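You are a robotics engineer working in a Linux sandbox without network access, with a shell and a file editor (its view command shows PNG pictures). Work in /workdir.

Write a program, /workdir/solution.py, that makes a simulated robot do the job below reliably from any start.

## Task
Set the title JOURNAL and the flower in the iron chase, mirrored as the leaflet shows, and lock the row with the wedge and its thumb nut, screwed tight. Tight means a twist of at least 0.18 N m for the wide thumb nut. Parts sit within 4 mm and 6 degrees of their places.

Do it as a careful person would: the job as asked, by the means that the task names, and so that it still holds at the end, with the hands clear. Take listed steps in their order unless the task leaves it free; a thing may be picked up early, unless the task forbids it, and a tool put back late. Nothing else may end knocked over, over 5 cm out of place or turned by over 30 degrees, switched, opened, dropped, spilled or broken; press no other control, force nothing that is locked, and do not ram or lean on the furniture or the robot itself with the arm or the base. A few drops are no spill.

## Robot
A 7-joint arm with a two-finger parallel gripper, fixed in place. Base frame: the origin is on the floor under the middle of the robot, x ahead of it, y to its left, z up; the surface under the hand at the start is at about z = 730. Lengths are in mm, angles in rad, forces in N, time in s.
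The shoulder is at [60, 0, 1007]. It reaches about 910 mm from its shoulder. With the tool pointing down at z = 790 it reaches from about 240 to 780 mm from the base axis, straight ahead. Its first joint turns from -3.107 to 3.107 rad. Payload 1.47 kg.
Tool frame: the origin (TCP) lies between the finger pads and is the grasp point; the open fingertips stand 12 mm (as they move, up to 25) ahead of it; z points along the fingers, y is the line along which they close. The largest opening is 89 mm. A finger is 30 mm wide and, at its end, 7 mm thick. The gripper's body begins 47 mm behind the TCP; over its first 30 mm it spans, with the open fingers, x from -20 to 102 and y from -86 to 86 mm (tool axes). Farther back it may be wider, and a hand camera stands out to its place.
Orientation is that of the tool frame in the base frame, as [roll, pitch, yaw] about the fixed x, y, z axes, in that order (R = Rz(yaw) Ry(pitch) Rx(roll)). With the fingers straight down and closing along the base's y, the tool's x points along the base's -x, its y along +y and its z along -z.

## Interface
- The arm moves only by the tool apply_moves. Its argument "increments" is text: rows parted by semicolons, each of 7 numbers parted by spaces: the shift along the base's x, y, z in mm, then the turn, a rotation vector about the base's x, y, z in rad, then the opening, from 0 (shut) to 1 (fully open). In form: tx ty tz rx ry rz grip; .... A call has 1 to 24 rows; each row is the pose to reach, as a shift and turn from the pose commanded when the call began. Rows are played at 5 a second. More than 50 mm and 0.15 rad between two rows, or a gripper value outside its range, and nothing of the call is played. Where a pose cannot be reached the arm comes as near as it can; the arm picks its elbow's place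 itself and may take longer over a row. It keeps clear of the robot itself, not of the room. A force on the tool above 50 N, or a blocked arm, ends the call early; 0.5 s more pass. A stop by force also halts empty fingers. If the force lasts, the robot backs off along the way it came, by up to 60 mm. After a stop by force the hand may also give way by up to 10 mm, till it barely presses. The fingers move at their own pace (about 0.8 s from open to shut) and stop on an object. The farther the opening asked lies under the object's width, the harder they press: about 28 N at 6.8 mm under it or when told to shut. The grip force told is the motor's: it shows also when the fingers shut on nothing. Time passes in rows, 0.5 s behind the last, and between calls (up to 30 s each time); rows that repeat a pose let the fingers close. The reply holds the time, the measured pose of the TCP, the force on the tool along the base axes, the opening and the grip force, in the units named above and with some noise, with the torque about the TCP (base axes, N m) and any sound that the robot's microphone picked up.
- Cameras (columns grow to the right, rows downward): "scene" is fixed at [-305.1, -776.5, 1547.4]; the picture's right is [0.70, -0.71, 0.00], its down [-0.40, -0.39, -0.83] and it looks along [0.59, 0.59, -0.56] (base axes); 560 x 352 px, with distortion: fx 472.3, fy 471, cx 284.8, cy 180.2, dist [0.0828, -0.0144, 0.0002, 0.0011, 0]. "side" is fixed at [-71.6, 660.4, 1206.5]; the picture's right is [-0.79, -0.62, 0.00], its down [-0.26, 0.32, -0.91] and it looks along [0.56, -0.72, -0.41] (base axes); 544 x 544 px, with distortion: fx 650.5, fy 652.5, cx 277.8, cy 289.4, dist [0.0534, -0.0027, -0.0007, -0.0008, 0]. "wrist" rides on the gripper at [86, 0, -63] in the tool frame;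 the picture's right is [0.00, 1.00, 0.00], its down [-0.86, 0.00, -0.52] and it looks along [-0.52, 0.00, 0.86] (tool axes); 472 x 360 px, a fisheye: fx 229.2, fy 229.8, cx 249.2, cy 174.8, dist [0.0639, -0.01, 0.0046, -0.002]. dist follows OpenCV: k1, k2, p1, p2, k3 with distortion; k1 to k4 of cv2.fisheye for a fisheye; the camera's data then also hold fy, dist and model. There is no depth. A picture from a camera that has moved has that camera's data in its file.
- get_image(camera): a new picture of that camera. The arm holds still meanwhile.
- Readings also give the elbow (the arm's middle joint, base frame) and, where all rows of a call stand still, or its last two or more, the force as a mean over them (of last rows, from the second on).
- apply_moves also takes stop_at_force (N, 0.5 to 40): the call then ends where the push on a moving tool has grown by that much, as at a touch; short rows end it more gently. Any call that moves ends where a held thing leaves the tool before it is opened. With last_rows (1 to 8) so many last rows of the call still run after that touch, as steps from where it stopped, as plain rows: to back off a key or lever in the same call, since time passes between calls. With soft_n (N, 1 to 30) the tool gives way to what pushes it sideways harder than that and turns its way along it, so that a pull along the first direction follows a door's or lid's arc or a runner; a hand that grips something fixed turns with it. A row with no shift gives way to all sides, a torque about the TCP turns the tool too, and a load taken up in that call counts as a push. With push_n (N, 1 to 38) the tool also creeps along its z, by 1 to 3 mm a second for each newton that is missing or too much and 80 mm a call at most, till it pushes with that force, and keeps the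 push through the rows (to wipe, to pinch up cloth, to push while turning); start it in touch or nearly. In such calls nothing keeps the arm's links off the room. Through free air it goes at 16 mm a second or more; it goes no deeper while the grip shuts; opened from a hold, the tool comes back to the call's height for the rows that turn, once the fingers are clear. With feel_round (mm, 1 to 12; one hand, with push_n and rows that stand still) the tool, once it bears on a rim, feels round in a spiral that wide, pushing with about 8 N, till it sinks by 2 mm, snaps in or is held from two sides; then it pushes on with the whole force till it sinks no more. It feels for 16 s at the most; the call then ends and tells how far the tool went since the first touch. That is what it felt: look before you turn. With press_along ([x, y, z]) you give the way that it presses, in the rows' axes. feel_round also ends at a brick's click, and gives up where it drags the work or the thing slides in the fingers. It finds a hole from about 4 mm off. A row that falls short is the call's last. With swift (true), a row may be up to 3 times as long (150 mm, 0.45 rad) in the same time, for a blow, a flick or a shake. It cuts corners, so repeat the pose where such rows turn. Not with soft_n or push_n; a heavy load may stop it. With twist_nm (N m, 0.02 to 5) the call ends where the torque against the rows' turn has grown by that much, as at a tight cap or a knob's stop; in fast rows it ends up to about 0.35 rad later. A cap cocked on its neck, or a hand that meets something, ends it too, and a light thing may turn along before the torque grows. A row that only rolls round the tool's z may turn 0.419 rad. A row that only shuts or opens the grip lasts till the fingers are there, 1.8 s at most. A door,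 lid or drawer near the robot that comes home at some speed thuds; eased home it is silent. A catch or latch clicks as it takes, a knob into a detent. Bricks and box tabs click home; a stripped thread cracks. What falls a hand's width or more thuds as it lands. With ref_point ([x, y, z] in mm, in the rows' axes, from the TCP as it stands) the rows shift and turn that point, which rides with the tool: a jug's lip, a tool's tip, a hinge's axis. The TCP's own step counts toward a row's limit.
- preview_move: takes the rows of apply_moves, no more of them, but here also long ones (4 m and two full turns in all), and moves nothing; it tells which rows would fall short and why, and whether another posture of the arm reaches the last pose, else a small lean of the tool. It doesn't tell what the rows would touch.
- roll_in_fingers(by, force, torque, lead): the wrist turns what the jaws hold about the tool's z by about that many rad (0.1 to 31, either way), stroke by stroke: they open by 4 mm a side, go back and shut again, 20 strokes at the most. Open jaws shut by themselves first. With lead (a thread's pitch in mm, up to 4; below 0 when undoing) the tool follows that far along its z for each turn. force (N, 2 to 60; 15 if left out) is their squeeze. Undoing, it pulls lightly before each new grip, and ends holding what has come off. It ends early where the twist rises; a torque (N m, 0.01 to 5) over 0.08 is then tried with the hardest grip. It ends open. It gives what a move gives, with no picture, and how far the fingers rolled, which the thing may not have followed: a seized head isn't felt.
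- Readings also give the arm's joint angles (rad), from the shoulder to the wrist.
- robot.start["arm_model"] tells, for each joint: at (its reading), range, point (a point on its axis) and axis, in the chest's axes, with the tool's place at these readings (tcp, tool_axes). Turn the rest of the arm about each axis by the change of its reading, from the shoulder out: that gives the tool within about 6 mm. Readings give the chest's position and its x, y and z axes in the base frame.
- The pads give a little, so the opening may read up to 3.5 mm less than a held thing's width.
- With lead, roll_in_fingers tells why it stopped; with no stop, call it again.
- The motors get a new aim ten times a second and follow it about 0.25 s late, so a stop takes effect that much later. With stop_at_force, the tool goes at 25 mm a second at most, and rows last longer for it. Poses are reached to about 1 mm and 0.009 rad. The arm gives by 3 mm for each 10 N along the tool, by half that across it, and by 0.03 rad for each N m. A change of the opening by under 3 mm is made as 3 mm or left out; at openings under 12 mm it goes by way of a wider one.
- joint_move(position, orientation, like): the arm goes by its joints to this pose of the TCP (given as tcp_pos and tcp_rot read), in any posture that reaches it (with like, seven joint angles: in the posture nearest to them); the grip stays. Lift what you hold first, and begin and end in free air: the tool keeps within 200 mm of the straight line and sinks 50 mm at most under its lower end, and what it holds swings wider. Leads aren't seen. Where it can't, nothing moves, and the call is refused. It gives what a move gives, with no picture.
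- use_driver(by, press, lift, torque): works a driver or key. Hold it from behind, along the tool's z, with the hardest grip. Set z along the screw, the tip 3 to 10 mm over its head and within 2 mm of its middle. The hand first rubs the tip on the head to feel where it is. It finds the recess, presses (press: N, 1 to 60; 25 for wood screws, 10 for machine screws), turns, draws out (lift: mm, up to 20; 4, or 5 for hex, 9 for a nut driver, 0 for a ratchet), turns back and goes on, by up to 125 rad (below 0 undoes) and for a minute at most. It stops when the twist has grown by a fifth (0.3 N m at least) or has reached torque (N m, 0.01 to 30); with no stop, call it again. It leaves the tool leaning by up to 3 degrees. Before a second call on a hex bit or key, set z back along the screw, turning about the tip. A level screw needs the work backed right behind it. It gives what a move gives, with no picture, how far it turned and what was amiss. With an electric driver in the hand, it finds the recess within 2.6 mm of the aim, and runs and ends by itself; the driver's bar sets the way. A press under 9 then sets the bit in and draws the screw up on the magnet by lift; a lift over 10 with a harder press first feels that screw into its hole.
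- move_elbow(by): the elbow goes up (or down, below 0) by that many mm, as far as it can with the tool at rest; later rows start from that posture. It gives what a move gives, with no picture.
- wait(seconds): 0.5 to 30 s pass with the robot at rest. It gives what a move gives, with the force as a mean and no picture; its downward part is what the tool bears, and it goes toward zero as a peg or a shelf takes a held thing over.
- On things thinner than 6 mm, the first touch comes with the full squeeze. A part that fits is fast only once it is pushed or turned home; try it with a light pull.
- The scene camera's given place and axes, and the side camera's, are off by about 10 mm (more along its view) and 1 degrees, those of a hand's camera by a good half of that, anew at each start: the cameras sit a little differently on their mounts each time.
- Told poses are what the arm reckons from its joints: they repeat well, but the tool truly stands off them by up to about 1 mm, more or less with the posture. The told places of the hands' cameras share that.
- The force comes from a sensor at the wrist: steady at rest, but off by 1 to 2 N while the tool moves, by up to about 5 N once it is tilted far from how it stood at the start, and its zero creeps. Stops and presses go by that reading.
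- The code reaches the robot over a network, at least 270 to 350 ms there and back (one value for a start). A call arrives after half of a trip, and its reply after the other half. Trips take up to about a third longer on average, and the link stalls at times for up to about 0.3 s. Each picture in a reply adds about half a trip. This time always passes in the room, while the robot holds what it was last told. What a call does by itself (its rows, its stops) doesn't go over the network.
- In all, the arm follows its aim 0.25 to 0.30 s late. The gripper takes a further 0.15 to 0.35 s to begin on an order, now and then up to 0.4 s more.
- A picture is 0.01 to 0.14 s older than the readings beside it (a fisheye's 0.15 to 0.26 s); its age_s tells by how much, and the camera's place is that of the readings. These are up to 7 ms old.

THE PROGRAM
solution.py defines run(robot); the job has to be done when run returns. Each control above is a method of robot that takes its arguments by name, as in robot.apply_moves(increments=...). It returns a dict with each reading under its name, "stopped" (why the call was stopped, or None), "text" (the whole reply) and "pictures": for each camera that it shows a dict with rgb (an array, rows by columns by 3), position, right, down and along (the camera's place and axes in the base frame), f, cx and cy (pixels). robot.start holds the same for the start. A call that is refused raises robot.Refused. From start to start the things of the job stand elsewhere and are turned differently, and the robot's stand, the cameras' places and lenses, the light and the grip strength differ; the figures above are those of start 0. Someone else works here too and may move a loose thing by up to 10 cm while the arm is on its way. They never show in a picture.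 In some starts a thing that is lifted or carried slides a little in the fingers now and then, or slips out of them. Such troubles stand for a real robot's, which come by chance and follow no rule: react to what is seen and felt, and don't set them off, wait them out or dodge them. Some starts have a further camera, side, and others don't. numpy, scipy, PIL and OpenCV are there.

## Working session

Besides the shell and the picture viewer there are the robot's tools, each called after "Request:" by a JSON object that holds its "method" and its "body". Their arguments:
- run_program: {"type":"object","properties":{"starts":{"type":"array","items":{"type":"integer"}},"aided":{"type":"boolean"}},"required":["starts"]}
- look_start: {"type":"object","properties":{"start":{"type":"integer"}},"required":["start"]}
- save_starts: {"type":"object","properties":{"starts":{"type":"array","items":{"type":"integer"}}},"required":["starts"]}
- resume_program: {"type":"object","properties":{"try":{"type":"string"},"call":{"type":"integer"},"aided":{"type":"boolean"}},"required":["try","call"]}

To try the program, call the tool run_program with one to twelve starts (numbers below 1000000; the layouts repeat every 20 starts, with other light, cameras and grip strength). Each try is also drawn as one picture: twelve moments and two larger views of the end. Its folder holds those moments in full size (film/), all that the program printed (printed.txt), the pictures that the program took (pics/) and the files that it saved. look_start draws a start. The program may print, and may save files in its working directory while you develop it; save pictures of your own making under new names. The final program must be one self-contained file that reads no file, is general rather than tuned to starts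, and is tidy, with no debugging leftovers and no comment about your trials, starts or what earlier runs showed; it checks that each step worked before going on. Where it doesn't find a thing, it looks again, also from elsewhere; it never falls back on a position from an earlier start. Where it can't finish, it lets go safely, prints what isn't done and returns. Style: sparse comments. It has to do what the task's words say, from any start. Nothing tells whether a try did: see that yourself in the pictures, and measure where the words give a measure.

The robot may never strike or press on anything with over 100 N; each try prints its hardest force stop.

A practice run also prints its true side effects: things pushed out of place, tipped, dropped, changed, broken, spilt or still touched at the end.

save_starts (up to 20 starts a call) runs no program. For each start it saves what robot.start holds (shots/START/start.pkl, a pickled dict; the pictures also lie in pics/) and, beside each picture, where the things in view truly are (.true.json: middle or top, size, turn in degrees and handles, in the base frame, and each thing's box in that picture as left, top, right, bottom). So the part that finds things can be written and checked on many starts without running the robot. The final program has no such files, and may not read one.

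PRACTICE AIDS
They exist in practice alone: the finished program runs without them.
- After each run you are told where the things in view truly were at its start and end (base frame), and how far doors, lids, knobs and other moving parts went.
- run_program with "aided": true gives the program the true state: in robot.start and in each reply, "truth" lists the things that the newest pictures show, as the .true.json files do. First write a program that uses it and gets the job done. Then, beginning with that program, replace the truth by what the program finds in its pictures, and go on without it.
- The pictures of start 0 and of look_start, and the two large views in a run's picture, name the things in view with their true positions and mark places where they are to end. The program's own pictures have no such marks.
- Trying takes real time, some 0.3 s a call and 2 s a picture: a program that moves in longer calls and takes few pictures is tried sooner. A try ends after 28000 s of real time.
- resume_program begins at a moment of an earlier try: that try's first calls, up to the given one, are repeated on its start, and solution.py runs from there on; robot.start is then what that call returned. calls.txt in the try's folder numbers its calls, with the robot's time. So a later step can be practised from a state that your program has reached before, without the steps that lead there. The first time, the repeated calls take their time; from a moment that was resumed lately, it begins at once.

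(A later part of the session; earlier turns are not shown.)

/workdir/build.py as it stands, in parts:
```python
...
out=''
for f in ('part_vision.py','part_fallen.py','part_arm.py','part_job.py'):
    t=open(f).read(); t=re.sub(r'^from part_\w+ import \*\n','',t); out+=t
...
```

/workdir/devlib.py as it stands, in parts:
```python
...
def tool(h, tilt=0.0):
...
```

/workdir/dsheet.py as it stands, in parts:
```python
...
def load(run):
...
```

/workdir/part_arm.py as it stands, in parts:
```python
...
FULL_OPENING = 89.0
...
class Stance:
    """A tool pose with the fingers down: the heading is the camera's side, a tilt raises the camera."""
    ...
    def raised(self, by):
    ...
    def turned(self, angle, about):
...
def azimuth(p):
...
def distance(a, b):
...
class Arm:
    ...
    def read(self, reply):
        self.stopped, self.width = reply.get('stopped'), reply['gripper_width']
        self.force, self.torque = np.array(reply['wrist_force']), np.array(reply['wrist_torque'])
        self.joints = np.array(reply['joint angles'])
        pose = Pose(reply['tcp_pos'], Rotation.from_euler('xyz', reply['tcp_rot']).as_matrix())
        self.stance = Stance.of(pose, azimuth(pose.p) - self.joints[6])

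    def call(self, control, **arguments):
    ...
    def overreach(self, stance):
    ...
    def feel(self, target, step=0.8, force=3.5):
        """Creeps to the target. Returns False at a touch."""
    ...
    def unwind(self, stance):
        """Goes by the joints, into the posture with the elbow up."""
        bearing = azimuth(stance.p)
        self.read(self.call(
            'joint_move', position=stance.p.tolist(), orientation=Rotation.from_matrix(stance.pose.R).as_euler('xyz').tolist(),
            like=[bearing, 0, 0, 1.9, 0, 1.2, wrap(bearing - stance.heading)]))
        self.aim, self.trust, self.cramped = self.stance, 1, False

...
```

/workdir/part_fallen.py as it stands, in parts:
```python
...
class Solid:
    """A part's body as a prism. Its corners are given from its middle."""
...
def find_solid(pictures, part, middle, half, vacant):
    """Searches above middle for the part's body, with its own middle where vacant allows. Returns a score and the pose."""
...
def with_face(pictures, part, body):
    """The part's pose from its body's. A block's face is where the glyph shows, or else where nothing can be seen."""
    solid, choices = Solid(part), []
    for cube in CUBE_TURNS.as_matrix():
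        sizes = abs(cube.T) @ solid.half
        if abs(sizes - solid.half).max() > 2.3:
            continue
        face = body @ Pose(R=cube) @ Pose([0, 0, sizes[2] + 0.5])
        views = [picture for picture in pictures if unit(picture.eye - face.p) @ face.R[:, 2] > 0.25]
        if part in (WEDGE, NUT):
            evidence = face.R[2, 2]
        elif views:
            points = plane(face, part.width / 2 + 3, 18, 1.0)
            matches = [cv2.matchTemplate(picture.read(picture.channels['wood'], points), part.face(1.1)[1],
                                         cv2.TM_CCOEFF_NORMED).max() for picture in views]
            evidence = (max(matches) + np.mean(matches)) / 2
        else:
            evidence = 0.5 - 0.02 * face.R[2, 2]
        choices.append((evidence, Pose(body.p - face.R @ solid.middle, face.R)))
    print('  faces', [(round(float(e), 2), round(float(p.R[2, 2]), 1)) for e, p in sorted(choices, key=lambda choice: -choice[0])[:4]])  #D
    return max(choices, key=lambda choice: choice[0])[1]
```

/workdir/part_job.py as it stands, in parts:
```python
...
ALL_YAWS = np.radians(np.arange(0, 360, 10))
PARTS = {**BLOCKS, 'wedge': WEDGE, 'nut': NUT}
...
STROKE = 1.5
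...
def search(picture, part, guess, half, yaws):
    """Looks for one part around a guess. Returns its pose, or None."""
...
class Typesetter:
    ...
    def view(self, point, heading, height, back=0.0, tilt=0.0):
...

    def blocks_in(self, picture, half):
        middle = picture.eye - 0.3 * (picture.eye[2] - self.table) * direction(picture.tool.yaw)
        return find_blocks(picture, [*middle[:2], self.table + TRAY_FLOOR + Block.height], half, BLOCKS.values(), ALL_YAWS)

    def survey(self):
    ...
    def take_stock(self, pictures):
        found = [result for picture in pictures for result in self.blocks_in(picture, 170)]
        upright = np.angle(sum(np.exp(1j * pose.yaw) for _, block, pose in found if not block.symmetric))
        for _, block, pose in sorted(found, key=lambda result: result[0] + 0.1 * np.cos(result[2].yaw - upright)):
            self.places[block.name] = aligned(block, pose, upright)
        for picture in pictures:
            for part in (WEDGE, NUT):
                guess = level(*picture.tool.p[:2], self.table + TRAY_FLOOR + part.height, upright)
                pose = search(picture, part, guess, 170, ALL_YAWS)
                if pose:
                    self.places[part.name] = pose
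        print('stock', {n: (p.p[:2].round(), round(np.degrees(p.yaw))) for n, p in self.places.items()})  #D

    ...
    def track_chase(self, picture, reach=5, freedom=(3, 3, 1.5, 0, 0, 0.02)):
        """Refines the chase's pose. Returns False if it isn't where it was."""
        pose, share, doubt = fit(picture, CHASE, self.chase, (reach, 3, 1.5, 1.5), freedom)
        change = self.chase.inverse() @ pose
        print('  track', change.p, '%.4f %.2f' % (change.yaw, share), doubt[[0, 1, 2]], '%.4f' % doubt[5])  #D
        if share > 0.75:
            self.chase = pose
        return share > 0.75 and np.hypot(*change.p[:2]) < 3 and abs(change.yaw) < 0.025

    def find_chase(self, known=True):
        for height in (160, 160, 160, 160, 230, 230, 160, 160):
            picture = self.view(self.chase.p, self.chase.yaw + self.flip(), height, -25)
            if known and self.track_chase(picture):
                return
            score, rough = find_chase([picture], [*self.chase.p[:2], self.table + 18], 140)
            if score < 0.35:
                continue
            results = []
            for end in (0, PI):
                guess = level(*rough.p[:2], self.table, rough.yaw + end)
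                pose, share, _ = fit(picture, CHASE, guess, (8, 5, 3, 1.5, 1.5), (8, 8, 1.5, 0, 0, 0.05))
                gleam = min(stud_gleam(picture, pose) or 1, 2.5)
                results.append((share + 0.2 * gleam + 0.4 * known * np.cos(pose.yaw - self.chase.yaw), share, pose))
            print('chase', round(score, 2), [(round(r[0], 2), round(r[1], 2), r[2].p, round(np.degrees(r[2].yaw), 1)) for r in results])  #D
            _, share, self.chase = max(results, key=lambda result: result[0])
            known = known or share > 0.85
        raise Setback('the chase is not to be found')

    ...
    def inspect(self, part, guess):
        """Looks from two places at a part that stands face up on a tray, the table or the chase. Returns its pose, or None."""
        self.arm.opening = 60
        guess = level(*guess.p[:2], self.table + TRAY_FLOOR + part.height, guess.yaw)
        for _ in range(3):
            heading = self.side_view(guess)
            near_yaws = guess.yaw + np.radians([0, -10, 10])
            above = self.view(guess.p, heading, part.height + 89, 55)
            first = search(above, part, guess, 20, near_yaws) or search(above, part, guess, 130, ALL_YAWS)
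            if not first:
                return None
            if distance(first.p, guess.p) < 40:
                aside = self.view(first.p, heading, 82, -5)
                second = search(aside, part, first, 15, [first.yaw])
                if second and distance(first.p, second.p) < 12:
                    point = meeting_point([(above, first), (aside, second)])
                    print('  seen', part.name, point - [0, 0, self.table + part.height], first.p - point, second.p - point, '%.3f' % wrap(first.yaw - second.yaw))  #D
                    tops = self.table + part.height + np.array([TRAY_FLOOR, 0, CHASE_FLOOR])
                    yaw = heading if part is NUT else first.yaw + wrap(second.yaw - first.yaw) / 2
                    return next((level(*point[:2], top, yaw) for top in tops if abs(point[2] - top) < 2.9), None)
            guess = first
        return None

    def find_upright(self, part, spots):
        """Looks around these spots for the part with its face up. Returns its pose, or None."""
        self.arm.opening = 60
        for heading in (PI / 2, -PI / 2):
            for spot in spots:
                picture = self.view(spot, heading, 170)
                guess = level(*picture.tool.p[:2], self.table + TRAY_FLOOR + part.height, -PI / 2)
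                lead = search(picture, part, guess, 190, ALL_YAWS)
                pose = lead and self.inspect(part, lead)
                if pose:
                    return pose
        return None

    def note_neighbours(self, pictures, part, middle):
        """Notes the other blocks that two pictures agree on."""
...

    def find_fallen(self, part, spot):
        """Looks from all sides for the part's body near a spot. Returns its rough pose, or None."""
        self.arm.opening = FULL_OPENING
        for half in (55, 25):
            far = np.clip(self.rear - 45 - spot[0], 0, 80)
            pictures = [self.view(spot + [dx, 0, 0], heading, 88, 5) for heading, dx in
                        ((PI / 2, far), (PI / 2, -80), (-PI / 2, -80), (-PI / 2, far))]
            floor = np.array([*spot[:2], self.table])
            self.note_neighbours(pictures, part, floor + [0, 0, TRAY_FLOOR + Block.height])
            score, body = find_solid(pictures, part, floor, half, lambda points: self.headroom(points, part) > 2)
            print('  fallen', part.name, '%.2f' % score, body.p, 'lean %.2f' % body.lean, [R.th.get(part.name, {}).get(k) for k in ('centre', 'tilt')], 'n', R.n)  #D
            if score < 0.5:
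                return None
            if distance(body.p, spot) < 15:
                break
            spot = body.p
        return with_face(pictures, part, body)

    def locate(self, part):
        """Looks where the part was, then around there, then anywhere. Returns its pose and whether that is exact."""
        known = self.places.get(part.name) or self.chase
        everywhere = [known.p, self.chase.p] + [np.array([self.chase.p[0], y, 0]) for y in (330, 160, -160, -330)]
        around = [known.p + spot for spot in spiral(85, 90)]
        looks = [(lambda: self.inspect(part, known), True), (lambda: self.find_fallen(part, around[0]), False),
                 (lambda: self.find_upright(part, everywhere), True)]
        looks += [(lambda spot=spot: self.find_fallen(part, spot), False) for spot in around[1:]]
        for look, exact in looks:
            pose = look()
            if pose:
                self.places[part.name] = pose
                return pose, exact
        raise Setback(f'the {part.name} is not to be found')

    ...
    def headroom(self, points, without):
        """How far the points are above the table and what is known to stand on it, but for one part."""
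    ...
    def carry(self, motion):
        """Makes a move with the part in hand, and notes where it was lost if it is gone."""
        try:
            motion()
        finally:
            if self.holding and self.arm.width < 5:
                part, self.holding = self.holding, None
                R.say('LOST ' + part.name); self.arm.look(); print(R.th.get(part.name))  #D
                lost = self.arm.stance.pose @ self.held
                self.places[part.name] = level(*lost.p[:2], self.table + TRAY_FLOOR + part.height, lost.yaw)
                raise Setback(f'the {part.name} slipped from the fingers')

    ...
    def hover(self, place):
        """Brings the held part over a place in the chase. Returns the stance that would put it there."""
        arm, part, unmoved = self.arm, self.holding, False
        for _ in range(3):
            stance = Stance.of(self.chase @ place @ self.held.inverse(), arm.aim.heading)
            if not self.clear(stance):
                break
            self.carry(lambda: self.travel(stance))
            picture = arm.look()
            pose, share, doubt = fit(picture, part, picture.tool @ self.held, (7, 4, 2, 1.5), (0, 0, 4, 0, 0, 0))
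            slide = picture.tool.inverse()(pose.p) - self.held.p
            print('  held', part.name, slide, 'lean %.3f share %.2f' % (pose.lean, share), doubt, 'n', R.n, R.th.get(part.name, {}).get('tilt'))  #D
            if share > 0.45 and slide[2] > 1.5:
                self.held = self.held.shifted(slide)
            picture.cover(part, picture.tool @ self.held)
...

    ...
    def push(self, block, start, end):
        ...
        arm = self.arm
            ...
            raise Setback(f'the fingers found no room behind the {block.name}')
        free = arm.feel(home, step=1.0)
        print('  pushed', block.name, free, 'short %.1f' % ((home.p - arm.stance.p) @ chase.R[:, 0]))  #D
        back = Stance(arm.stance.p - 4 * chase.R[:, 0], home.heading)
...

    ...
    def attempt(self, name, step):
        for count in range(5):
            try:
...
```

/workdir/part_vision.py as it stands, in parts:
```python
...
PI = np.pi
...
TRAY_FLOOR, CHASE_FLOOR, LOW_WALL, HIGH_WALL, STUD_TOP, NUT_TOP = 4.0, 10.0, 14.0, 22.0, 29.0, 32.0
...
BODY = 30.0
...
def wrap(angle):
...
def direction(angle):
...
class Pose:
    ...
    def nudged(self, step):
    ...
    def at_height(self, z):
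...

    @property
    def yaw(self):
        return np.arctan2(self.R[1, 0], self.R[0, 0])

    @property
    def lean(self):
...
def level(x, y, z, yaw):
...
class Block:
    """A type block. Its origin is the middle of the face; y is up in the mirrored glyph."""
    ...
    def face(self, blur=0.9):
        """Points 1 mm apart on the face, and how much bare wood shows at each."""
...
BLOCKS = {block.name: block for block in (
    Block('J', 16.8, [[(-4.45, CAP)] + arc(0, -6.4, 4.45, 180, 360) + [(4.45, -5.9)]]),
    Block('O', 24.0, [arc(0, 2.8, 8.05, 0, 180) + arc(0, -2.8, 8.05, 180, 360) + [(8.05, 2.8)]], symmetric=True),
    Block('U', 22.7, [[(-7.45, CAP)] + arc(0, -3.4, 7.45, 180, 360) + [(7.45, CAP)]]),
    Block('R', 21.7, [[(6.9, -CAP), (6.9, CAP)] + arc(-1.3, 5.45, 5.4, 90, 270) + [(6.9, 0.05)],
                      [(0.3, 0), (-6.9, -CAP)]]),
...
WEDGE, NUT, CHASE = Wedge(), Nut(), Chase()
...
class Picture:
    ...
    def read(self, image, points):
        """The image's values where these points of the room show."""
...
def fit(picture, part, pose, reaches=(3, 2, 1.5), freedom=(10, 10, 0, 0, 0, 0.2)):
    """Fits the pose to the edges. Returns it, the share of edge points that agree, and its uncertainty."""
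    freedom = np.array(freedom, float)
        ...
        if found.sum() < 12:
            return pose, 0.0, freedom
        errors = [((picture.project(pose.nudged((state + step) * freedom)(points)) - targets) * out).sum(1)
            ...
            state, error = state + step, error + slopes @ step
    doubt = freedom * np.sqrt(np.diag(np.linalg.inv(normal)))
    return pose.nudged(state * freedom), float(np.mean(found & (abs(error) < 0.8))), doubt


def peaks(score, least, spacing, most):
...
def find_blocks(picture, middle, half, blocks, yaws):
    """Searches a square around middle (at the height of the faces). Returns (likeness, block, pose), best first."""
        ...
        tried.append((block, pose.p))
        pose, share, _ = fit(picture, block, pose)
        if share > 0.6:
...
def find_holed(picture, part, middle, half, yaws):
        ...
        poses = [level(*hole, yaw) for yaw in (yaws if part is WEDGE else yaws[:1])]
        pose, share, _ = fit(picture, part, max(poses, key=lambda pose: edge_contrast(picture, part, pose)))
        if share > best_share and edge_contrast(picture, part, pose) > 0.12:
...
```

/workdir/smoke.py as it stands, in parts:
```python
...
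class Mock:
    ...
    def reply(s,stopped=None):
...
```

```bash
cd /workdir && python3 - <<'EOF'
s=open('part_job.py').read()
def rep(a,b):
    global s
    assert s.count(a)==1,(s.count(a),a)
    s=s.replace(a,b)
a=s.index('    def find_fallen('); b=s.index('    def locate(')
s=s[:a]+'''    def find_fallen(self, part, spot):
        """Looks from all sides for the part's body near a spot. Returns its rough pose, or None."""
        self.arm.opening = FULL_OPENING
        least = Solid(part).half.min() - 3
        for half in (55, 25):
            far = min(self.rear - 80 - spot[0], 80)
            near = min(-80, far - 100)
            pictures = [self.view(spot + [dx, 0, 0], heading, 88, 5) for heading, dx in
                        ((PI / 2, far), (PI / 2, near), (-PI / 2, near), (-PI / 2, far))]
            floor = np.array([*spot[:2], self.table])
            self.note_neighbours(pictures, part, floor + [0, 0, TRAY_FLOOR + Block.height])
            score, body = find_solid(pictures, part, floor, half, lambda points: self.headroom(points, part) > least)
            glyph, pose = with_face(pictures, part, body)
            print('  fallen', part.name, '%.2f' % score, body.p, 'glyph %.2f up %.2f' % (glyph, pose.R[2, 2]), [R.th.get(part.name, {}).get(k) for k in ('centre', 'tilt')], 'n', R.n)  #D
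            if score < (0.4 if glyph > 0.85 else 0.5):
                return None
            if distance(body.p, spot) < 15:
                break
            spot = body.p
        return pose

'''+s[b:]
rep('for count in range(5):','for count in range(7):')
open('part_job.py','w').write(s)
s=open('part_fallen.py').read()
rep('''    """The part's pose from its body's. A block's face is where the glyph shows, or else where nothing can be seen."""''',
'''    """The part's pose from its body's, with the evidence: a face is where the glyph shows, or else out of sight."""''')
rep("            evidence = face.R[2, 2]\n","            evidence = face.R[2, 2] / 2\n")
rep("    return max(choices, key=lambda choice: choice[0])[1]","    return max(choices, key=lambda choice: choice[0])")
rep("    print('  faces', [(round(float(e), 2), round(float(p.R[2, 2]), 1)) for e, p in sorted(choices, key=lambda choice: -choice[0])[:4]])  #D\n","")
open('part_fallen.py','w').write(s)
EOF
cat > t16.py <<'EOF'
from part_job import *
import part_fallen as F, pickle
from multiprocessing import Pool
np.set_printoptions(precision=1, suppress=True)
D=[]
for run,most in (('028_start25',26),('028_start27',30),('027_start27',11)):
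    L=pickle.load(open(f'runs/{run}/log.pkl','rb')); PP=pickle.load(open(f'runs/{run}/points.pkl','rb')); k=0
    for l in open(f'runs/{run}/trace.txt'):
        if l.startswith('  fallen') and k<most:
            k+=1; n=int(l.split()[-1]); name=l.split()[1]; P=PP[name]; ls=[x for x in L if x['n']<=n][-4:]
            D.append((run,n,name,P,ls,l.split()[2]))
def one(k):
    run,n,name,P,ls,old=D[k]; part=PARTS[name]
    job=Typesetter.__new__(Typesetter); job.table=P['table']; job.chase=Pose(*P['chase']); job.places={k:Pose(*v) for k,v in P['places'].items()}; job.done=P['done']
    pics=[Picture(x['pic'],x['gap'],P['correction']) for x in ls]
    at=np.array([pics[1].tool.p[0]+80,(pics[1].tool.p[1]+pics[2].tool.p[1])/2,job.table])
    least=Solid(part).half.min()-3
    s,body=F.find_solid(pics,part,at,55,lambda p: job.headroom(p,part)>least); g,pose=with_face(pics,part,body)
    c=np.array(ls[-1]['truth'][name]['centre'])
    return f"{run} {n} {name} old {old} new {s:.2f} glyph {g:.2f} err {np.linalg.norm(body.p-c):.1f} inrange {abs(c-at)[:2].max()<55}"
with Pool(2) as p:
    for r in p.imap(one,range(len(D))): print(r,flush=True)
EOF
time python3 t16.py
```

```text
028_start25 71 J old 0.63 new 0.63 glyph 0.93 err 1.4 inrange True
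028_start25 128 O old 0.74 new 0.73 glyph 0.88 err 1.7 inrange True
028_start25 188 U old 0.63 new 0.64 glyph 0.81 err 1.5 inrange True
028_start25 198 U old 0.77 new 0.76 glyph 0.82 err 1.5 inrange True
028_start25 222 U old 0.76 new 0.76 glyph 0.86 err 2.6 inrange True
028_start25 290 R old 0.70 new 0.70 glyph 0.81 err 1.4 inrange True
028_start25 300 R old 0.80 new 0.81 glyph 0.87 err 1.8 inrange True
028_start25 367 N old 0.40 new 0.59 glyph 0.52 err 2.5 inrange False
028_start25 403 N old 0.34 new 0.36 glyph 0.52 err 103.1 inrange False
028_start25 413 N old 0.68 new 0.67 glyph 0.52 err 1.9 inrange True
028_start25 423 N old 0.70 new 0.70 glyph 0.52 err 2.7 inrange True
028_start25 446 N old 0.71 new 0.71 glyph 0.89 err 2.3 inrange True
028_start25 456 N old 0.81 new 0.81 glyph 0.82 err 2.4 inrange True
028_start25 515 A old 0.46 new 0.46 glyph 0.92 err 1.4 inrange True
028_start25 569 A old 0.33 new 0.32 glyph 0.52 err 64.3 inrange False
028_start25 579 A old 0.38 new 0.37 glyph 0.52 err 145.6 inrange False
028_start25 589 A old 0.40 new 0.39 glyph 0.52 err 24.6 inrange False
028_start25 599 A old 0.47 new 0.41 glyph 0.52 err 44.4 inrange False
028_start25 609 A old 0.41 new 0.38 glyph 0.52 err 63.0 inrange False
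028_start25 619 A old 0.46 new 0.43 glyph 0.52 err 38.8 inrange False
028_start25 635 A old 0.49 new 0.49 glyph 0.93 err 1.8 inrange True
028_start25 689 A old 0.34 new 0.34 glyph 0.52 err 65.9 inrange False
028_start25 699 A old 0.39 new 0.37 glyph 0.52 err 143.8 inrange False
028_start25 709 A old 0.39 new 0.37 glyph 0.52 err 25.2 inrange False
028_start25 719 A old 0.48 new 0.40 glyph 0.52 err 45.4 inrange False
028_start25 729 A old 0.37 new 0.37 glyph 0.52 err 61.8 inrange False
028_start27 88 J old 0.73 new 0.72 glyph 0.93 err 2.1 inrange True
028_start27 232 R old 0.63 new 0.48 glyph 0.50 err 6.1 inrange False
028_start27 242 R old 0.70 new 0.69 glyph 0.52 err 0.7 inrange True
028_start27 267 R old 0.85 new 0.84 glyph 0.84 err 1.5 inrange True
028_start27 277 R old 0.87 new 0.87 glyph 0.79 err 1.1 inrange True
028_start27 385 A old 0.77 new 0.78 glyph 0.89 err 1.2 inrange True
028_start27 445 L old 0.82 new 0.83 glyph 0.68 err 1.8 inrange True
028_start27 455 L old 0.88 new 0.88 glyph 0.68 err 1.9 inrange True
028_start27 480 L old 0.82 new 0.82 glyph 0.67 err 0.4 inrange True
028_start27 505 L old 0.87 new 0.87 glyph 0.90 err 1.7 inrange True
028_start27 575 flower old 0.84 new 0.84 glyph 0.89 err 1.8 inrange True
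028_start27 633 wedge old 0.76 new 0.76 glyph 0.50 err 1.2 inrange True
028_start27 693 nut old 0.64 new 0.65 glyph 0.47 err 1.2 inrange True
027_start27 77 J old 0.71 new 0.71 glyph 0.70 err 2.3 inrange True
027_start27 87 J old 0.76 new 0.75 glyph 0.71 err 1.8 inrange True
027_start27 148 O old 0.65 new 0.65 glyph 0.78 err 1.1 inrange True
027_start27 158 O old 0.73 new 0.73 glyph 0.81 err 1.3 inrange True
027_start27 215 U old 0.46 new 0.66 glyph 0.52 err 1.3 inrange True
027_start27 251 U old 0.40 new 0.71 glyph 0.56 err 2.0 inrange False
027_start27 261 U old 0.41 new 0.39 glyph 0.51 err 62.3 inrange False
027_start27 271 U old 0.38 new 0.62 glyph 0.52 err 1.3 inrange False
027_start27 281 U old 0.36 new 0.36 glyph 0.52 err 132.5 inrange False
027_start27 291 U old 0.36 new 0.45 glyph 0.50 err 4.2 inrange False
027_start27 301 U old 0.38 new 0.36 glyph 0.52 err 156.8 inrange False
real	1m53.264s
user	3m19.829s
sys	0m18.255s
```

```bash
cd /workdir && python3 - <<'EOF'
s=open('part_job.py').read()
def rep(a,b):
    global s
    assert s.count(a)==1,(s.count(a),a)
    s=s.replace(a,b)
rep("pose, share, doubt = fit(picture, CHASE, self.chase, (reach","pose, share = fit(picture, CHASE, self.chase, (reach")
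rep("""(change.yaw, share), doubt[[0, 1, 2]], '%.4f' % doubt[5])""","(change.yaw, share))")
rep("pose, share, _ = fit(picture, CHASE, guess,","pose, share = fit(picture, CHASE, guess,")
rep("pose, share, doubt = fit(picture, part, picture.tool","pose, share = fit(picture, part, picture.tool")
rep("(pose.lean, share), doubt, 'n'","(np.arccos(min(1, pose.R[2, 2])), share), 'n'")
rep("        free = arm.feel(home, step=1.0)\n        print('  pushed', block.name, free,","        arm.feel(home, step=1.0)\n        print('  pushed', block.name, arm.stopped is None,")
open('part_job.py','w').write(s)
s=open('part_vision.py').read()
rep('''Returns it, the share of edge points that agree, and its uncertainty."""''','''Returns it, and the share of edge points that agree."""''')
rep("return pose, 0.0, freedom","return pose, 0.0")
rep("""    doubt = freedom * np.sqrt(np.diag(np.linalg.inv(normal)))
    return pose.nudged(state * freedom), float(np.mean(found & (abs(error) < 0.8))), doubt
""","""    return pose.nudged(state * freedom), float(np.mean(found & (abs(error) < 0.8)))
""")
rep("pose, share, _ = fit(picture, block, pose)","pose, share = fit(picture, block, pose)")
rep("pose, share, _ = fit(picture, part, max(","pose, share = fit(picture, part, max(")
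rep('''
    @property
    def lean(self):
        return np.arccos(min(1.0, abs(self.R[2, 2])))
''','')
open('part_vision.py','w').write(s)
EOF
grep -n "\.lean\|\.depth\|depth\b\|\.torque\|\.force\b" part_vision.py part_fallen.py part_arm.py part_job.py | cut -c1-170; python3 build.py final; python3 -m pyflakes solution.py; awk 'length>120' solution.py | wc -l; awk 'length>130' solution.py | cut -c1-200; grep -n "R\.\(say\|th\|n\b\|check\)\|print" solution.py
```

```text
part_vision.py:122:    height, depth, channel = 22.0, BODY, 'wood'
part_vision.py:160:    name, height, width, depth, channel, symmetric = 'wedge', 12.0, 61.0, BODY, 'colour', False
part_vision.py:170:    name, height, width, depth, channel, symmetric = 'nut', 10.0, 25.6, 25.6, 'colour', True
part_arm.py:70:        self.force, self.torque = np.array(reply['wrist_force']), np.array(reply['wrist_torque'])
part_arm.py:106:        self.aim = last.toward(seen, 1 / self.trust if np.linalg.norm(self.force) < 3 else 0)
part_job.py:379:        depth = top - stance.pose(hand_points(width))[:, 2].min()
part_job.py:382:            self.travel(stance.raised(depth + 12))
part_job.py:385:        arm.move(stance.at_height(arm.aim.p[2]), stance.raised(depth + max(5, self.table + 33 - top)))
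part_job.py:387:            if arm.stance.p[2] > stance.p[2] + depth - 5:
part_job.py:483:            print('  lower', k, 'left %.1f' % (arm.stance.p[2] - stance.p[2]), arm.force)  #D
part_job.py:554:            print('  wedge left %.1f' % (arm.stance.p[2] - seat.p[2]), arm.force)  #D
1422 lines
15
1399:                print(f'{name}: {setback}')
1407:                print(f'leaving: {setback}')
1422:    print('Not done: ' + ', '.join(left) if left else 'The row is set and locked.')
python3.13: No module named pyflakes
```

```bash
cd /workdir && awk 'length>120 {print FILENAME": "FNR": "$0}' part_vision.py part_fallen.py part_arm.py part_job.py | grep -v '#D$'
```

```text
part_vision.py: 356:     wood, ink = (np.median(picture.read(picture.rgb, points)[seen][where], 0) + 1 for where in (bare > 0.7, bare <= 0.3))
part_vision.py: 379:                 guesses += [(score[place], block, level(*points[inside][place], yaw)) for place in peaks(score, 0.55, 9, 3)]
part_fallen.py: 52:     """Searches above middle for the part's body, with its own middle where vacant allows. Returns a score and the pose."""
part_arm.py: 141:             'joint_move', position=stance.p.tolist(), orientation=Rotation.from_matrix(stance.pose.R).as_euler('xyz').tolist(),
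part_job.py: 17:     return sorted((spot for spot in spots if np.linalg.norm(spot) <= radius), key=lambda spot: np.hypot(spot[0], 1.3 * spot[1]))
part_job.py: 46:     rest = [*product((-15, 15), (inner, inner + 19), (tip - 12, tip - 28)), *product((-15, 15), [inner + 35], [tip - 45]),
part_job.py: 59:     """How far up a held part's face can be laid (1, 0 or -1), and the hand's tilt for that. It may tip over the last bit."""
part_job.py: 132:         return find_blocks(picture, [*middle[:2], self.table + TRAY_FLOOR + Block.height], half, BLOCKS.values(), ALL_YAWS)
part_job.py: 187:                 sightings = [(picture, name, pose) for picture in pictures for name in names for _, _, pose in find_blocks(
part_job.py: 239:         """Looks from two places at a part that stands face up on a tray, the table or the chase. Returns its pose, or None."""
part_job.py: 276:         found = [result[1:] for picture in pictures for result in find_blocks(picture, middle, 80, BLOCKS.values(), ALL_YAWS)]
part_job.py: 326:                 ground[(x > x0 - 1) & (x < x1 + 1) & (y > y0 - 1) & (y < y1 + 1) & (ground < pose.p[2] + top)] = pose.p[2] + top
part_job.py: 352:                 yield cost + abs(offset) / 15 + (z - heights[0]) / 6 + 2 * (not suits), (tips, heading, tilt), turned, axis, suits
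part_job.py: 429:                 handy = 20 * abs(goal.R[1, 0 if up > 0 else 2]) - 0.3 * max(arm.overreach(Stance(spot, 0).raised(25)) + 70, 0)
part_job.py: 581:             rows = [stance.turned(-STROKE * share, middle).raised(-0.3 - 0.24 * share) for share in np.arange(1, 13) / 12]
```

```bash
cd /workdir && python3 - <<'EOF'
def rep(a,b):
    global s
    assert s.count(a)==1,(s.count(a),a)
    s=s.replace(a,b)
s=open('part_vision.py').read()
rep("height, depth, channel = 22.0, BODY, 'wood'","height, channel = 22.0, 'wood'")
rep("name, height, width, depth, channel, symmetric = 'wedge', 12.0, 61.0, BODY, 'colour', False","name, height, width, channel, symmetric = 'wedge', 12.0, 61.0, 'colour', False")
rep("name, height, width, depth, channel, symmetric = 'nut', 10.0, 25.6, 25.6, 'colour', True","name, height, width, channel, symmetric = 'nut', 10.0, 25.6, 'colour', True")
rep("""    wood, ink = (np.median(picture.read(picture.rgb, points)[seen][where], 0) + 1 for where in (bare > 0.7, bare <= 0.3))
""","""    colours = picture.read(picture.rgb, points)[seen]
    wood, ink = (np.median(colours[where], 0) + 1 for where in (bare > 0.7, bare <= 0.3))
""")
rep("""                guesses += [(score[place], block, level(*points[inside][place], yaw)) for place in peaks(score, 0.55, 9, 3)]
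""","""                guesses += [(score[place], block, level(*points[inside][place], yaw))
                            for place in peaks(score, 0.55, 9, 3)]
""")
open('part_vision.py','w').write(s)
s=open('part_fallen.py').read()
rep('''Searches above middle for the part's body, with its own middle where vacant allows. Returns a score and the pose.''','''Searches the vacant room above middle for the part's body. Returns a score and the body's pose.''')
open('part_fallen.py','w').write(s)
s=open('part_arm.py').read()
rep("""        self.force, self.torque = np.array(reply['wrist_force']), np.array(reply['wrist_torque'])
        self.joints = np.array(reply['joint angles'])
""","""        self.force = np.array(reply['wrist_force'])
""")
rep("azimuth(pose.p) - self.joints[6])","azimuth(pose.p) - reply['joint angles'][6])")
rep("""        bearing = azimuth(stance.p)
        self.read(self.call(
            'joint_move', position=stance.p.tolist(), orientation=Rotation.from_matrix(stance.pose.R).as_euler('xyz').tolist(),
            like=[bearing, 0, 0, 1.9, 0, 1.2, wrap(bearing - stance.heading)]))
""","""        bearing, angles = azimuth(stance.p), Rotation.from_matrix(stance.pose.R).as_euler('xyz')
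        self.read(self.call('joint_move', position=stance.p.tolist(), orientation=angles.tolist(),
                            like=[bearing, 0, 0, 1.9, 0, 1.2, wrap(bearing - stance.heading)]))
""")
open('part_arm.py','w').write(s)
s=open('part_job.py').read()
rep("""    return sorted((spot for spot in spots if np.linalg.norm(spot) <= radius), key=lambda spot: np.hypot(spot[0], 1.3 * spot[1]))
""","""    spots = [spot for spot in spots if np.linalg.norm(spot) <= radius]
    return sorted(spots, key=lambda spot: np.hypot(spot[0], 1.3 * spot[1]))
""")
rep("""    rest = [*product((-15, 15), (inner, inner + 19), (tip - 12, tip - 28)), *product((-15, 15), [inner + 35], [tip - 45]),
            *product((-20, 102), (0, 20, 40), [-47])]
    points = np.array([*pads, *rest])
""","""    fingers = product((-15, 15), (inner, inner + 19), (tip - 12, tip - 28))
    links, body = product((-15, 15), [inner + 35], [tip - 45]), product((-20, 102), (0, 20, 40), [-47])
    points = np.array([*pads, *fingers, *links, *body])
""")
rep('''"""How far up a held part's face can be laid (1, 0 or -1), and the hand's tilt for that. It may tip over the last bit."""''',
    '''"""How far up a held part's face can be laid (1, 0 or -1), and the hand's tilt for that."""''')
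rep("""    def blocks_in(self, picture, half):
        middle = picture.eye - 0.3 * (picture.eye[2] - self.table) * direction(picture.tool.yaw)
        return find_blocks(picture, [*middle[:2], self.table + TRAY_FLOOR + Block.height], half, BLOCKS.values(), ALL_YAWS)
""","""    def on_tray(self, part, point, yaw=0.0):
        return level(*point[:2], self.table + TRAY_FLOOR + part.height, yaw)

    def blocks_in(self, picture, half, middle=None):
        if middle is None:
            middle = picture.eye - 0.3 * (picture.eye[2] - self.table) * direction(picture.tool.yaw)
        return find_blocks(picture, self.on_tray(Block, middle).p, half, BLOCKS.values(), ALL_YAWS)
""")
rep("""                guess = level(*picture.tool.p[:2], self.table + TRAY_FLOOR + part.height, upright)
                pose = search(picture, part, guess, 170, ALL_YAWS)
""","""                pose = search(picture, part, self.on_tray(part, picture.tool.p, upright), 170, ALL_YAWS)
""")
rep("""                sightings = [(picture, name, pose) for picture in pictures for name in names for _, _, pose in find_blocks(
                    picture, [*self.places[name].p[:2], face_z], half, [BLOCKS[name]], [self.places[name].yaw])[:1]]
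""","""                sightings = []
                for picture, name in product(pictures, names):
                    guess = self.places[name].at_height(face_z)
                    found = find_blocks(picture, guess.p, half, [BLOCKS[name]], [guess.yaw])
                    sightings += [(picture, name, pose) for _, _, pose in found[:1]]
""")
rep('''"""Looks from two places at a part that stands face up on a tray, the table or the chase. Returns its pose, or None."""''',
    '''"""Looks from two places at a part that stands face up. Returns its pose, or None."""''')
rep("        guess = level(*guess.p[:2], self.table + TRAY_FLOOR + part.height, guess.yaw)\n","        guess = self.on_tray(part, guess.p, guess.yaw)\n")
rep("""                guess = level(*picture.tool.p[:2], self.table + TRAY_FLOOR + part.height, -PI / 2)
                lead = search(picture, part, guess, 190, ALL_YAWS)
""","""                lead = search(picture, part, self.on_tray(part, picture.tool.p, -PI / 2), 190, ALL_YAWS)
""")
rep("""        found = [result[1:] for picture in pictures for result in find_blocks(picture, middle, 80, BLOCKS.values(), ALL_YAWS)]
""","""        found = [result[1:] for picture in pictures for result in self.blocks_in(picture, 80, middle)]
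""")
rep("self.note_neighbours(pictures, part, floor + [0, 0, TRAY_FLOOR + Block.height])","self.note_neighbours(pictures, part, spot)")
rep("""                ground[(x > x0 - 1) & (x < x1 + 1) & (y > y0 - 1) & (y < y1 + 1) & (ground < pose.p[2] + top)] = pose.p[2] + top
""","""                over = (x > x0 - 1) & (x < x1 + 1) & (y > y0 - 1) & (y < y1 + 1)
                ground[over] = np.maximum(ground[over], pose.p[2] + top)
""")
rep("""                yield cost + abs(offset) / 15 + (z - heights[0]) / 6 + 2 * (not suits), (tips, heading, tilt), turned, axis, suits
""","""                extra = abs(offset) / 15 + (z - heights[0]) / 6 + 2 * (not suits)
                yield cost + extra, (tips, heading, tilt), turned, axis, suits
""")
rep("""                handy = 20 * abs(goal.R[1, 0 if up > 0 else 2]) - 0.3 * max(arm.overreach(Stance(spot, 0).raised(25)) + 70, 0)
""","""                stretch = max(arm.overreach(Stance(spot, 0).raised(25)) + 70, 0)
                handy = 20 * abs(goal.R[1, 0 if up > 0 else 2]) - 0.3 * stretch
""")
rep("""            rows = [stance.turned(-STROKE * share, middle).raised(-0.3 - 0.24 * share) for share in np.arange(1, 13) / 12]
""","""            rows = [stance.turned(-STROKE * k / 12, middle).raised(-0.3 - 0.02 * k) for k in range(1, 13)]
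""")
rep("self.places[part.name] = level(*lost.p[:2], self.table + TRAY_FLOOR + part.height, lost.yaw)","self.places[part.name] = self.on_tray(part, lost.p, lost.yaw)")
open('part_job.py','w').write(s)
EOF
grep -n "joints" part_*.py | grep -v v1; python3 build.py && python3 smoke.py 028_start27 200 2>&1 | tail -12; python3 build.py final; awk 'length>120' solution.py | wc -l
```

```text
part_arm.py:137:        """Goes by the joints, into the posture with the elbow up."""
1464 lines
The row is set and locked.
1431 lines
0
```

Request:
{"method": "run_program", "body": {"starts": [40,41,42,43,44,45]}}

```text
start 40: the program ran to its end; ended at 892 s after 326 calls; force stops 0; side effects: none; picture: runs/029_start40/film.png
truly, at the start (base frame, mm): iron type chase middle [438.0, -97.0, 744.0], turned -18.0 degrees; letter j block middle [467.0, -383.0, 746.0], turned -91.0 degrees; letter o block middle [499.0, 226.0, 746.0], turned -89.0 degrees; letter u block middle [335.0, -257.0, 746.0], turned -92.0 degrees; letter r block middle [488.0, 342.0, 746.0], turned -87.0 degrees; letter n block middle [475.0, -267.0, 746.0], turned -90.0 degrees; letter a block middle [405.0, -262.0, 746.0], turned -91.0 degrees; letter l block middle [419.0, 336.0, 746.0], turned -89.0 degrees; flower ornament block middle [429.0, 220.0, 746.0], turned -83.0 degrees; dark wooden wedge middle [353.0, 289.0, 740.0], turned -85.0 degrees; wide thumb nut middle [328.0, -356.0, 739.0], turned -94.0 degrees; typesetting leaflet middle [712.0, -32.0, 863.0], turned -88.0 degrees; letter e block middle [493.0, 284.0, 746.0], turned -87.0 degrees; green type tray middle [424.0, 278.0, 734.0], turned -85.0 degrees; letter t block middle [471.0, -325.0, 746.0],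 turned -90.0 degrees; red type tray middle [401.0, -320.0, 734.0], turned -94.0 degrees
truly, at the end (base frame, mm): iron type chase middle [438.0, -97.0, 744.0], turned -18.0 degrees; letter j block middle [548.0, -133.0, 752.0], turned -18.0 degrees; letter o block middle [528.0, -127.0, 752.0], turned -18.0 degrees; letter u block middle [506.0, -120.0, 752.0], turned -18.0 degrees; letter r block middle [485.0, -113.0, 752.0], turned -18.0 degrees; letter n block middle [463.0, -105.0, 752.0], turned -18.0 degrees; letter a block middle [438.0, -97.0, 752.0], turned -18.0 degrees; letter l block middle [416.0, -90.0, 752.0], turned -18.0 degrees; flower ornament block middle [394.0, -83.0, 752.0], turned -18.0 degrees; dark wooden wedge middle [349.0, -68.0, 746.0], turned -18.0 degrees; wide thumb nut middle [338.0, -64.0, 757.0], turned 123.0 degrees; typesetting leaflet middle [712.0, -32.0, 863.0], turned -88.0 degrees; letter t block middle [471.0, -325.0, 746.0], turned -90.0 degrees; red type tray middle [401.0, -320.0, 734.0], turned -94.0 degrees; letter k block middle [397.0, -378.0, 746.0], turned -91.0 degrees
The row is set and locked.

start 41: the program ran to its end; ended at 880 s after 339 calls; force stops 0; side effects: none; picture: runs/029_start41/film.png
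truly, at the start (base frame, mm): iron type chase middle [606.0, 67.0, 744.0], turned -33.0 degrees; letter j block middle [668.0, -286.0, 746.0], turned -83.0 degrees; letter o block middle [648.0, 247.0, 746.0], turned -107.0 degrees; letter u block middle [520.0, -180.0, 746.0], turned -84.0 degrees; letter r block middle [674.0, 360.0, 746.0], turned -105.0 degrees; letter n block middle [660.0, -171.0, 746.0], turned -82.0 degrees; letter a block middle [590.0, -176.0, 746.0], turned -83.0 degrees; letter l block middle [606.0, 375.0, 746.0], turned -107.0 degrees; flower ornament block middle [580.0, 262.0, 746.0], turned -101.0 degrees; dark wooden wedge middle [528.0, 351.0, 740.0], turned -103.0 degrees; wide thumb nut middle [527.0, -279.0, 739.0], turned -86.0 degrees; green type tray middle [593.0, 319.0, 734.0], turned -103.0 degrees; letter e block middle [661.0, 303.0, 746.0], turned -105.0 degrees
truly, at the end (base frame, mm): iron type chase middle [606.0, 67.0, 744.0], turned -33.0 degrees; letter j block middle [703.0, 4.0, 752.0], turned -33.0 degrees; letter o block middle [685.0, 15.0, 752.0], turned -33.0 degrees; letter u block middle [666.0, 28.0, 752.0], turned -33.0 degrees; letter r block middle [647.0, 40.0, 752.0], turned -33.0 degrees; letter n block middle [628.0, 53.0, 752.0], turned -33.0 degrees; letter a block middle [606.0, 67.0, 752.0], turned -33.0 degrees; letter l block middle [587.0, 79.0, 752.0], turned -33.0 degrees; flower ornament block middle [567.0, 92.0, 752.0], turned -33.0 degrees; dark wooden wedge middle [528.0, 117.0, 746.0], turned -33.0 degrees; wide thumb nut middle [517.0, 124.0, 757.0], turned -25.0 degrees
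The row is set and locked.

start 42: the program ran to its end; ended at 1485 s after 607 calls; force stops 0; side effects: none; picture: runs/029_start42/film.png
truly, at the start (base frame, mm): iron type chase middle [460.0, -16.0, 744.0], turned -167.0 degrees; letter j block middle [510.0, -309.0, 746.0], turned -96.0 degrees; letter o block middle [509.0, 302.0, 746.0], turned -80.0 degrees; letter u block middle [390.0, -173.0, 746.0], turned -97.0 degrees; letter r block middle [480.0, 414.0, 746.0], turned -78.0 degrees; letter n block middle [529.0, -195.0, 746.0], turned -95.0 degrees; letter a block middle [459.0, -184.0, 746.0], turned -96.0 degrees; letter l block middle [412.0, 397.0, 746.0], turned -80.0 degrees; flower ornament block middle [441.0, 284.0, 746.0], turned -74.0 degrees; dark wooden wedge middle [354.0, 340.0, 740.0], turned -76.0 degrees; wide thumb nut middle [375.0, -270.0, 739.0], turned -99.0 degrees; letter k block middle [441.0, -298.0, 746.0], turned -96.0 degrees; red type tray middle [450.0, -241.0, 734.0], turned -99.0 degrees; letter t block middle [519.0, -252.0, 746.0], turned -95.0 degrees; folded blue t-shirt middle [415.0, -535.0, 761.0], turned -89.0 degrees; folded blue t-shirt middle [425.0, -530.0, 740.0], turned -91.0 degrees
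truly, at the end (base frame, mm): iron type chase middle [460.0, -17.0, 744.0], turned -167.0 degrees; letter j block middle [348.0, -43.0, 752.0], turned -167.0 degrees; letter o block middle [368.0, -38.0, 752.0], turned -167.0 degrees; letter u block middle [390.0, -33.0, 752.0], turned -167.0 degrees; letter r block middle [412.0, -28.0, 752.0], turned -167.0 degrees; letter n block middle [435.0, -23.0, 752.0], turned -167.0 degrees; letter a block middle [460.0, -17.0, 752.0], turned -167.0 degrees; letter l block middle [437.0, -87.0, 740.0], turned 18.0 degrees; flower ornament block middle [506.0, -6.0, 752.0], turned -167.0 degrees; dark wooden wedge middle [552.0, 4.0, 746.0], turned -167.0 degrees; wide thumb nut middle [563.0, 7.0, 757.0], turned -57.0 degrees; typesetting leaflet middle [730.0, 16.0, 863.0], turned -94.0 degrees; red type tray middle [450.0, -241.0, 734.0], turned -99.0 degrees; letter t block middle [519.0, -252.0, 746.0], turned -95.0 degrees; letter k block middle [441.0, -298.0, 746.0], turned -96.0 degrees
flower: the flower does not stand in its place
flower: the flower does not stand in its place
flower: the flower does not stand in its place
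flower: the flower does not stand in its place
flower: the flower does not stand in its place
last look: the L is not seen in its place
last look: the L is not seen in its place
last look: the L is not seen in its place
last look: the L is not seen in its place
last look: the L is not seen in its place
last look: the L is not seen in its place
last look: the L is not seen in its place
Not done: last look

start 43: the program ran to its end; ended at 1161 s after 413 calls; force stops 0; side effects: none; picture: runs/029_start43/film.png
truly, at the start (base frame, mm): iron type chase middle [488.0, 27.0, 744.0], turned 80.0 degrees; letter j block middle [524.0, -326.0, 746.0], turned -99.0 degrees; letter o block middle [493.0, 284.0, 746.0], turned -112.0 degrees; letter u block middle [410.0, -185.0, 746.0], turned -100.0 degrees; letter r block middle [528.0, 394.0, 746.0], turned -110.0 degrees; letter n block middle [548.0, -213.0, 746.0], turned -98.0 degrees; letter a block middle [479.0, -199.0, 746.0], turned -99.0 degrees; letter l block middle [462.0, 416.0, 746.0], turned -112.0 degrees; flower ornament block middle [426.0, 306.0, 746.0], turned -106.0 degrees; dark wooden wedge middle [383.0, 399.0, 740.0], turned -108.0 degrees; wide thumb nut middle [391.0, -281.0, 739.0], turned -102.0 degrees; letter e block middle [511.0, 339.0, 746.0], turned -110.0 degrees; green type tray middle [444.0, 361.0, 734.0], turned -108.0 degrees; typesetting leaflet middle [727.0, 106.0, 863.0], turned -85.0 degrees
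truly, at the end (base frame, mm): iron type chase middle [487.0, 26.0, 744.0], turned 80.0 degrees; letter j block middle [508.0, 140.0, 752.0], turned 80.0 degrees; letter o block middle [504.0, 120.0, 752.0], turned 80.0 degrees; letter u block middle [500.0, 97.0, 752.0], turned 80.0 degrees; letter r block middle [496.0, 75.0, 752.0], turned 80.0 degrees; letter n block middle [492.0, 52.0, 752.0], turned 80.0 degrees; letter a block middle [488.0, 27.0, 752.0], turned 80.0 degrees; letter l block middle [483.0, 4.0, 752.0], turned 80.0 degrees; flower ornament block middle [479.0, -19.0, 752.0], turned 80.0 degrees; dark wooden wedge middle [471.0, -66.0, 746.0], turned 80.0 degrees; wide thumb nut middle [469.0, -77.0, 757.0], turned 122.0 degrees; typesetting leaflet middle [727.0, 106.0, 863.0], turned -85.0 degrees; red type tray middle [467.0, -256.0, 734.0], turned -102.0 degrees
wedge: the wedge does not go down between the walls
The row is set and locked.

start 44: the program ran to its end; ended at 983 s after 344 calls; force stops 0; side effects: none; picture: runs/029_start44/film.png
truly, at the start (base frame, mm): iron type chase middle [594.0, -52.0, 744.0], turned 95.0 degrees; letter j block middle [573.0, -428.0, 746.0], turned -86.0 degrees; letter o block middle [626.0, 165.0, 746.0], turned -91.0 degrees; letter u block middle [431.0, -316.0, 746.0], turned -87.0 degrees; letter r block middle [621.0, 281.0, 746.0], turned -89.0 degrees; letter n block middle [571.0, -312.0, 746.0], turned -85.0 degrees; letter a block middle [501.0, -314.0, 746.0], turned -86.0 degrees; letter l block middle [551.0, 278.0, 746.0], turned -91.0 degrees; flower ornament block middle [557.0, 162.0, 746.0], turned -85.0 degrees; dark wooden wedge middle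 [483.0, 233.0, 740.0], turned -87.0 degrees; wide thumb nut middle [433.0, -414.0, 739.0], turned -89.0 degrees; typesetting leaflet middle [812.0, -154.0, 863.0], turned -94.0 degrees
truly, at the end (base frame, mm): iron type chase middle [595.0, -52.0, 744.0], turned 95.0 degrees; letter j block middle [586.0, 63.0, 752.0], turned 95.0 degrees; letter o block middle [587.0, 43.0, 752.0], turned 95.0 degrees; letter u block middle [589.0, 19.0, 752.0], turned 95.0 degrees; letter r block middle [591.0, -3.0, 752.0], turned 95.0 degrees; letter n block middle [593.0, -26.0, 752.0], turned 95.0 degrees; letter a block middle [595.0, -52.0, 752.0], turned 95.0 degrees; letter l block middle [596.0, -74.0, 752.0], turned 95.0 degrees; flower ornament block middle [599.0, -98.0, 752.0], turned 95.0 degrees; dark wooden wedge middle [602.0, -145.0, 746.0], turned 95.0 degrees; wide thumb nut middle [603.0, -157.0, 757.0], turned 135.0 degrees
The row is set and locked.

start 45: the program ran to its end; ended at 914 s after 334 calls; force stops 0; side effects: none; picture: runs/029_start45/film.png
truly, at the start (base frame, mm): iron type chase middle [470.0, -52.0, 744.0], turned -95.0 degrees; letter j block middle [535.0, -426.0, 746.0], turned -95.0 degrees; letter o block middle [499.0, 184.0, 746.0], turned -93.0 degrees; letter u block middle [412.0, -293.0, 746.0], turned -96.0 degrees; letter r block middle [498.0, 300.0, 746.0], turned -91.0 degrees; letter n block middle [551.0, -311.0, 746.0], turned -94.0 degrees; letter a block middle [481.0, -302.0, 746.0], turned -95.0 degrees; letter l block middle [428.0, 299.0, 746.0], turned -93.0 degrees; flower ornament block middle [429.0, 183.0, 746.0], turned -87.0 degrees; dark wooden wedge middle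 [358.0, 257.0, 740.0], turned -89.0 degrees; wide thumb nut middle [399.0, -390.0, 739.0], turned -98.0 degrees; red type tray middle [474.0, -359.0, 734.0], turned -98.0 degrees; letter t block middle [543.0, -369.0, 746.0], turned -94.0 degrees; letter k block middle [466.0, -417.0, 746.0], turned -95.0 degrees; typesetting leaflet middle [702.0, 35.0, 863.0], turned -93.0 degrees
truly, at the end (base frame, mm): iron type chase middle [470.0, -52.0, 744.0], turned -95.0 degrees; letter j block middle [459.0, -167.0, 752.0], turned -95.0 degrees; letter o block middle [462.0, -147.0, 752.0], turned -95.0 degrees; letter u block middle [464.0, -123.0, 752.0], turned -95.0 degrees; letter r block middle [466.0, -101.0, 752.0], turned -95.0 degrees; letter n block middle [467.0, -78.0, 752.0], turned -95.0 degrees; letter a block middle [469.0, -52.0, 752.0], turned -95.0 degrees; letter l block middle [472.0, -28.0, 752.0], turned -95.0 degrees; flower ornament block middle [474.0, -5.0, 752.0], turned -95.0 degrees; dark wooden wedge middle [477.0, 41.0, 746.0], turned -95.0 degrees; wide thumb nut middle [479.0, 53.0, 757.0], turned -63.0 degrees; typesetting leaflet middle [702.0, 35.0, 863.0], turned -93.0 degrees; letter e block middle [499.0, 242.0, 746.0], turned -91.0 degrees; green type tray middle [429.0, 241.0, 734.0], turned -89.0 degrees
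The row is set and locked.
```

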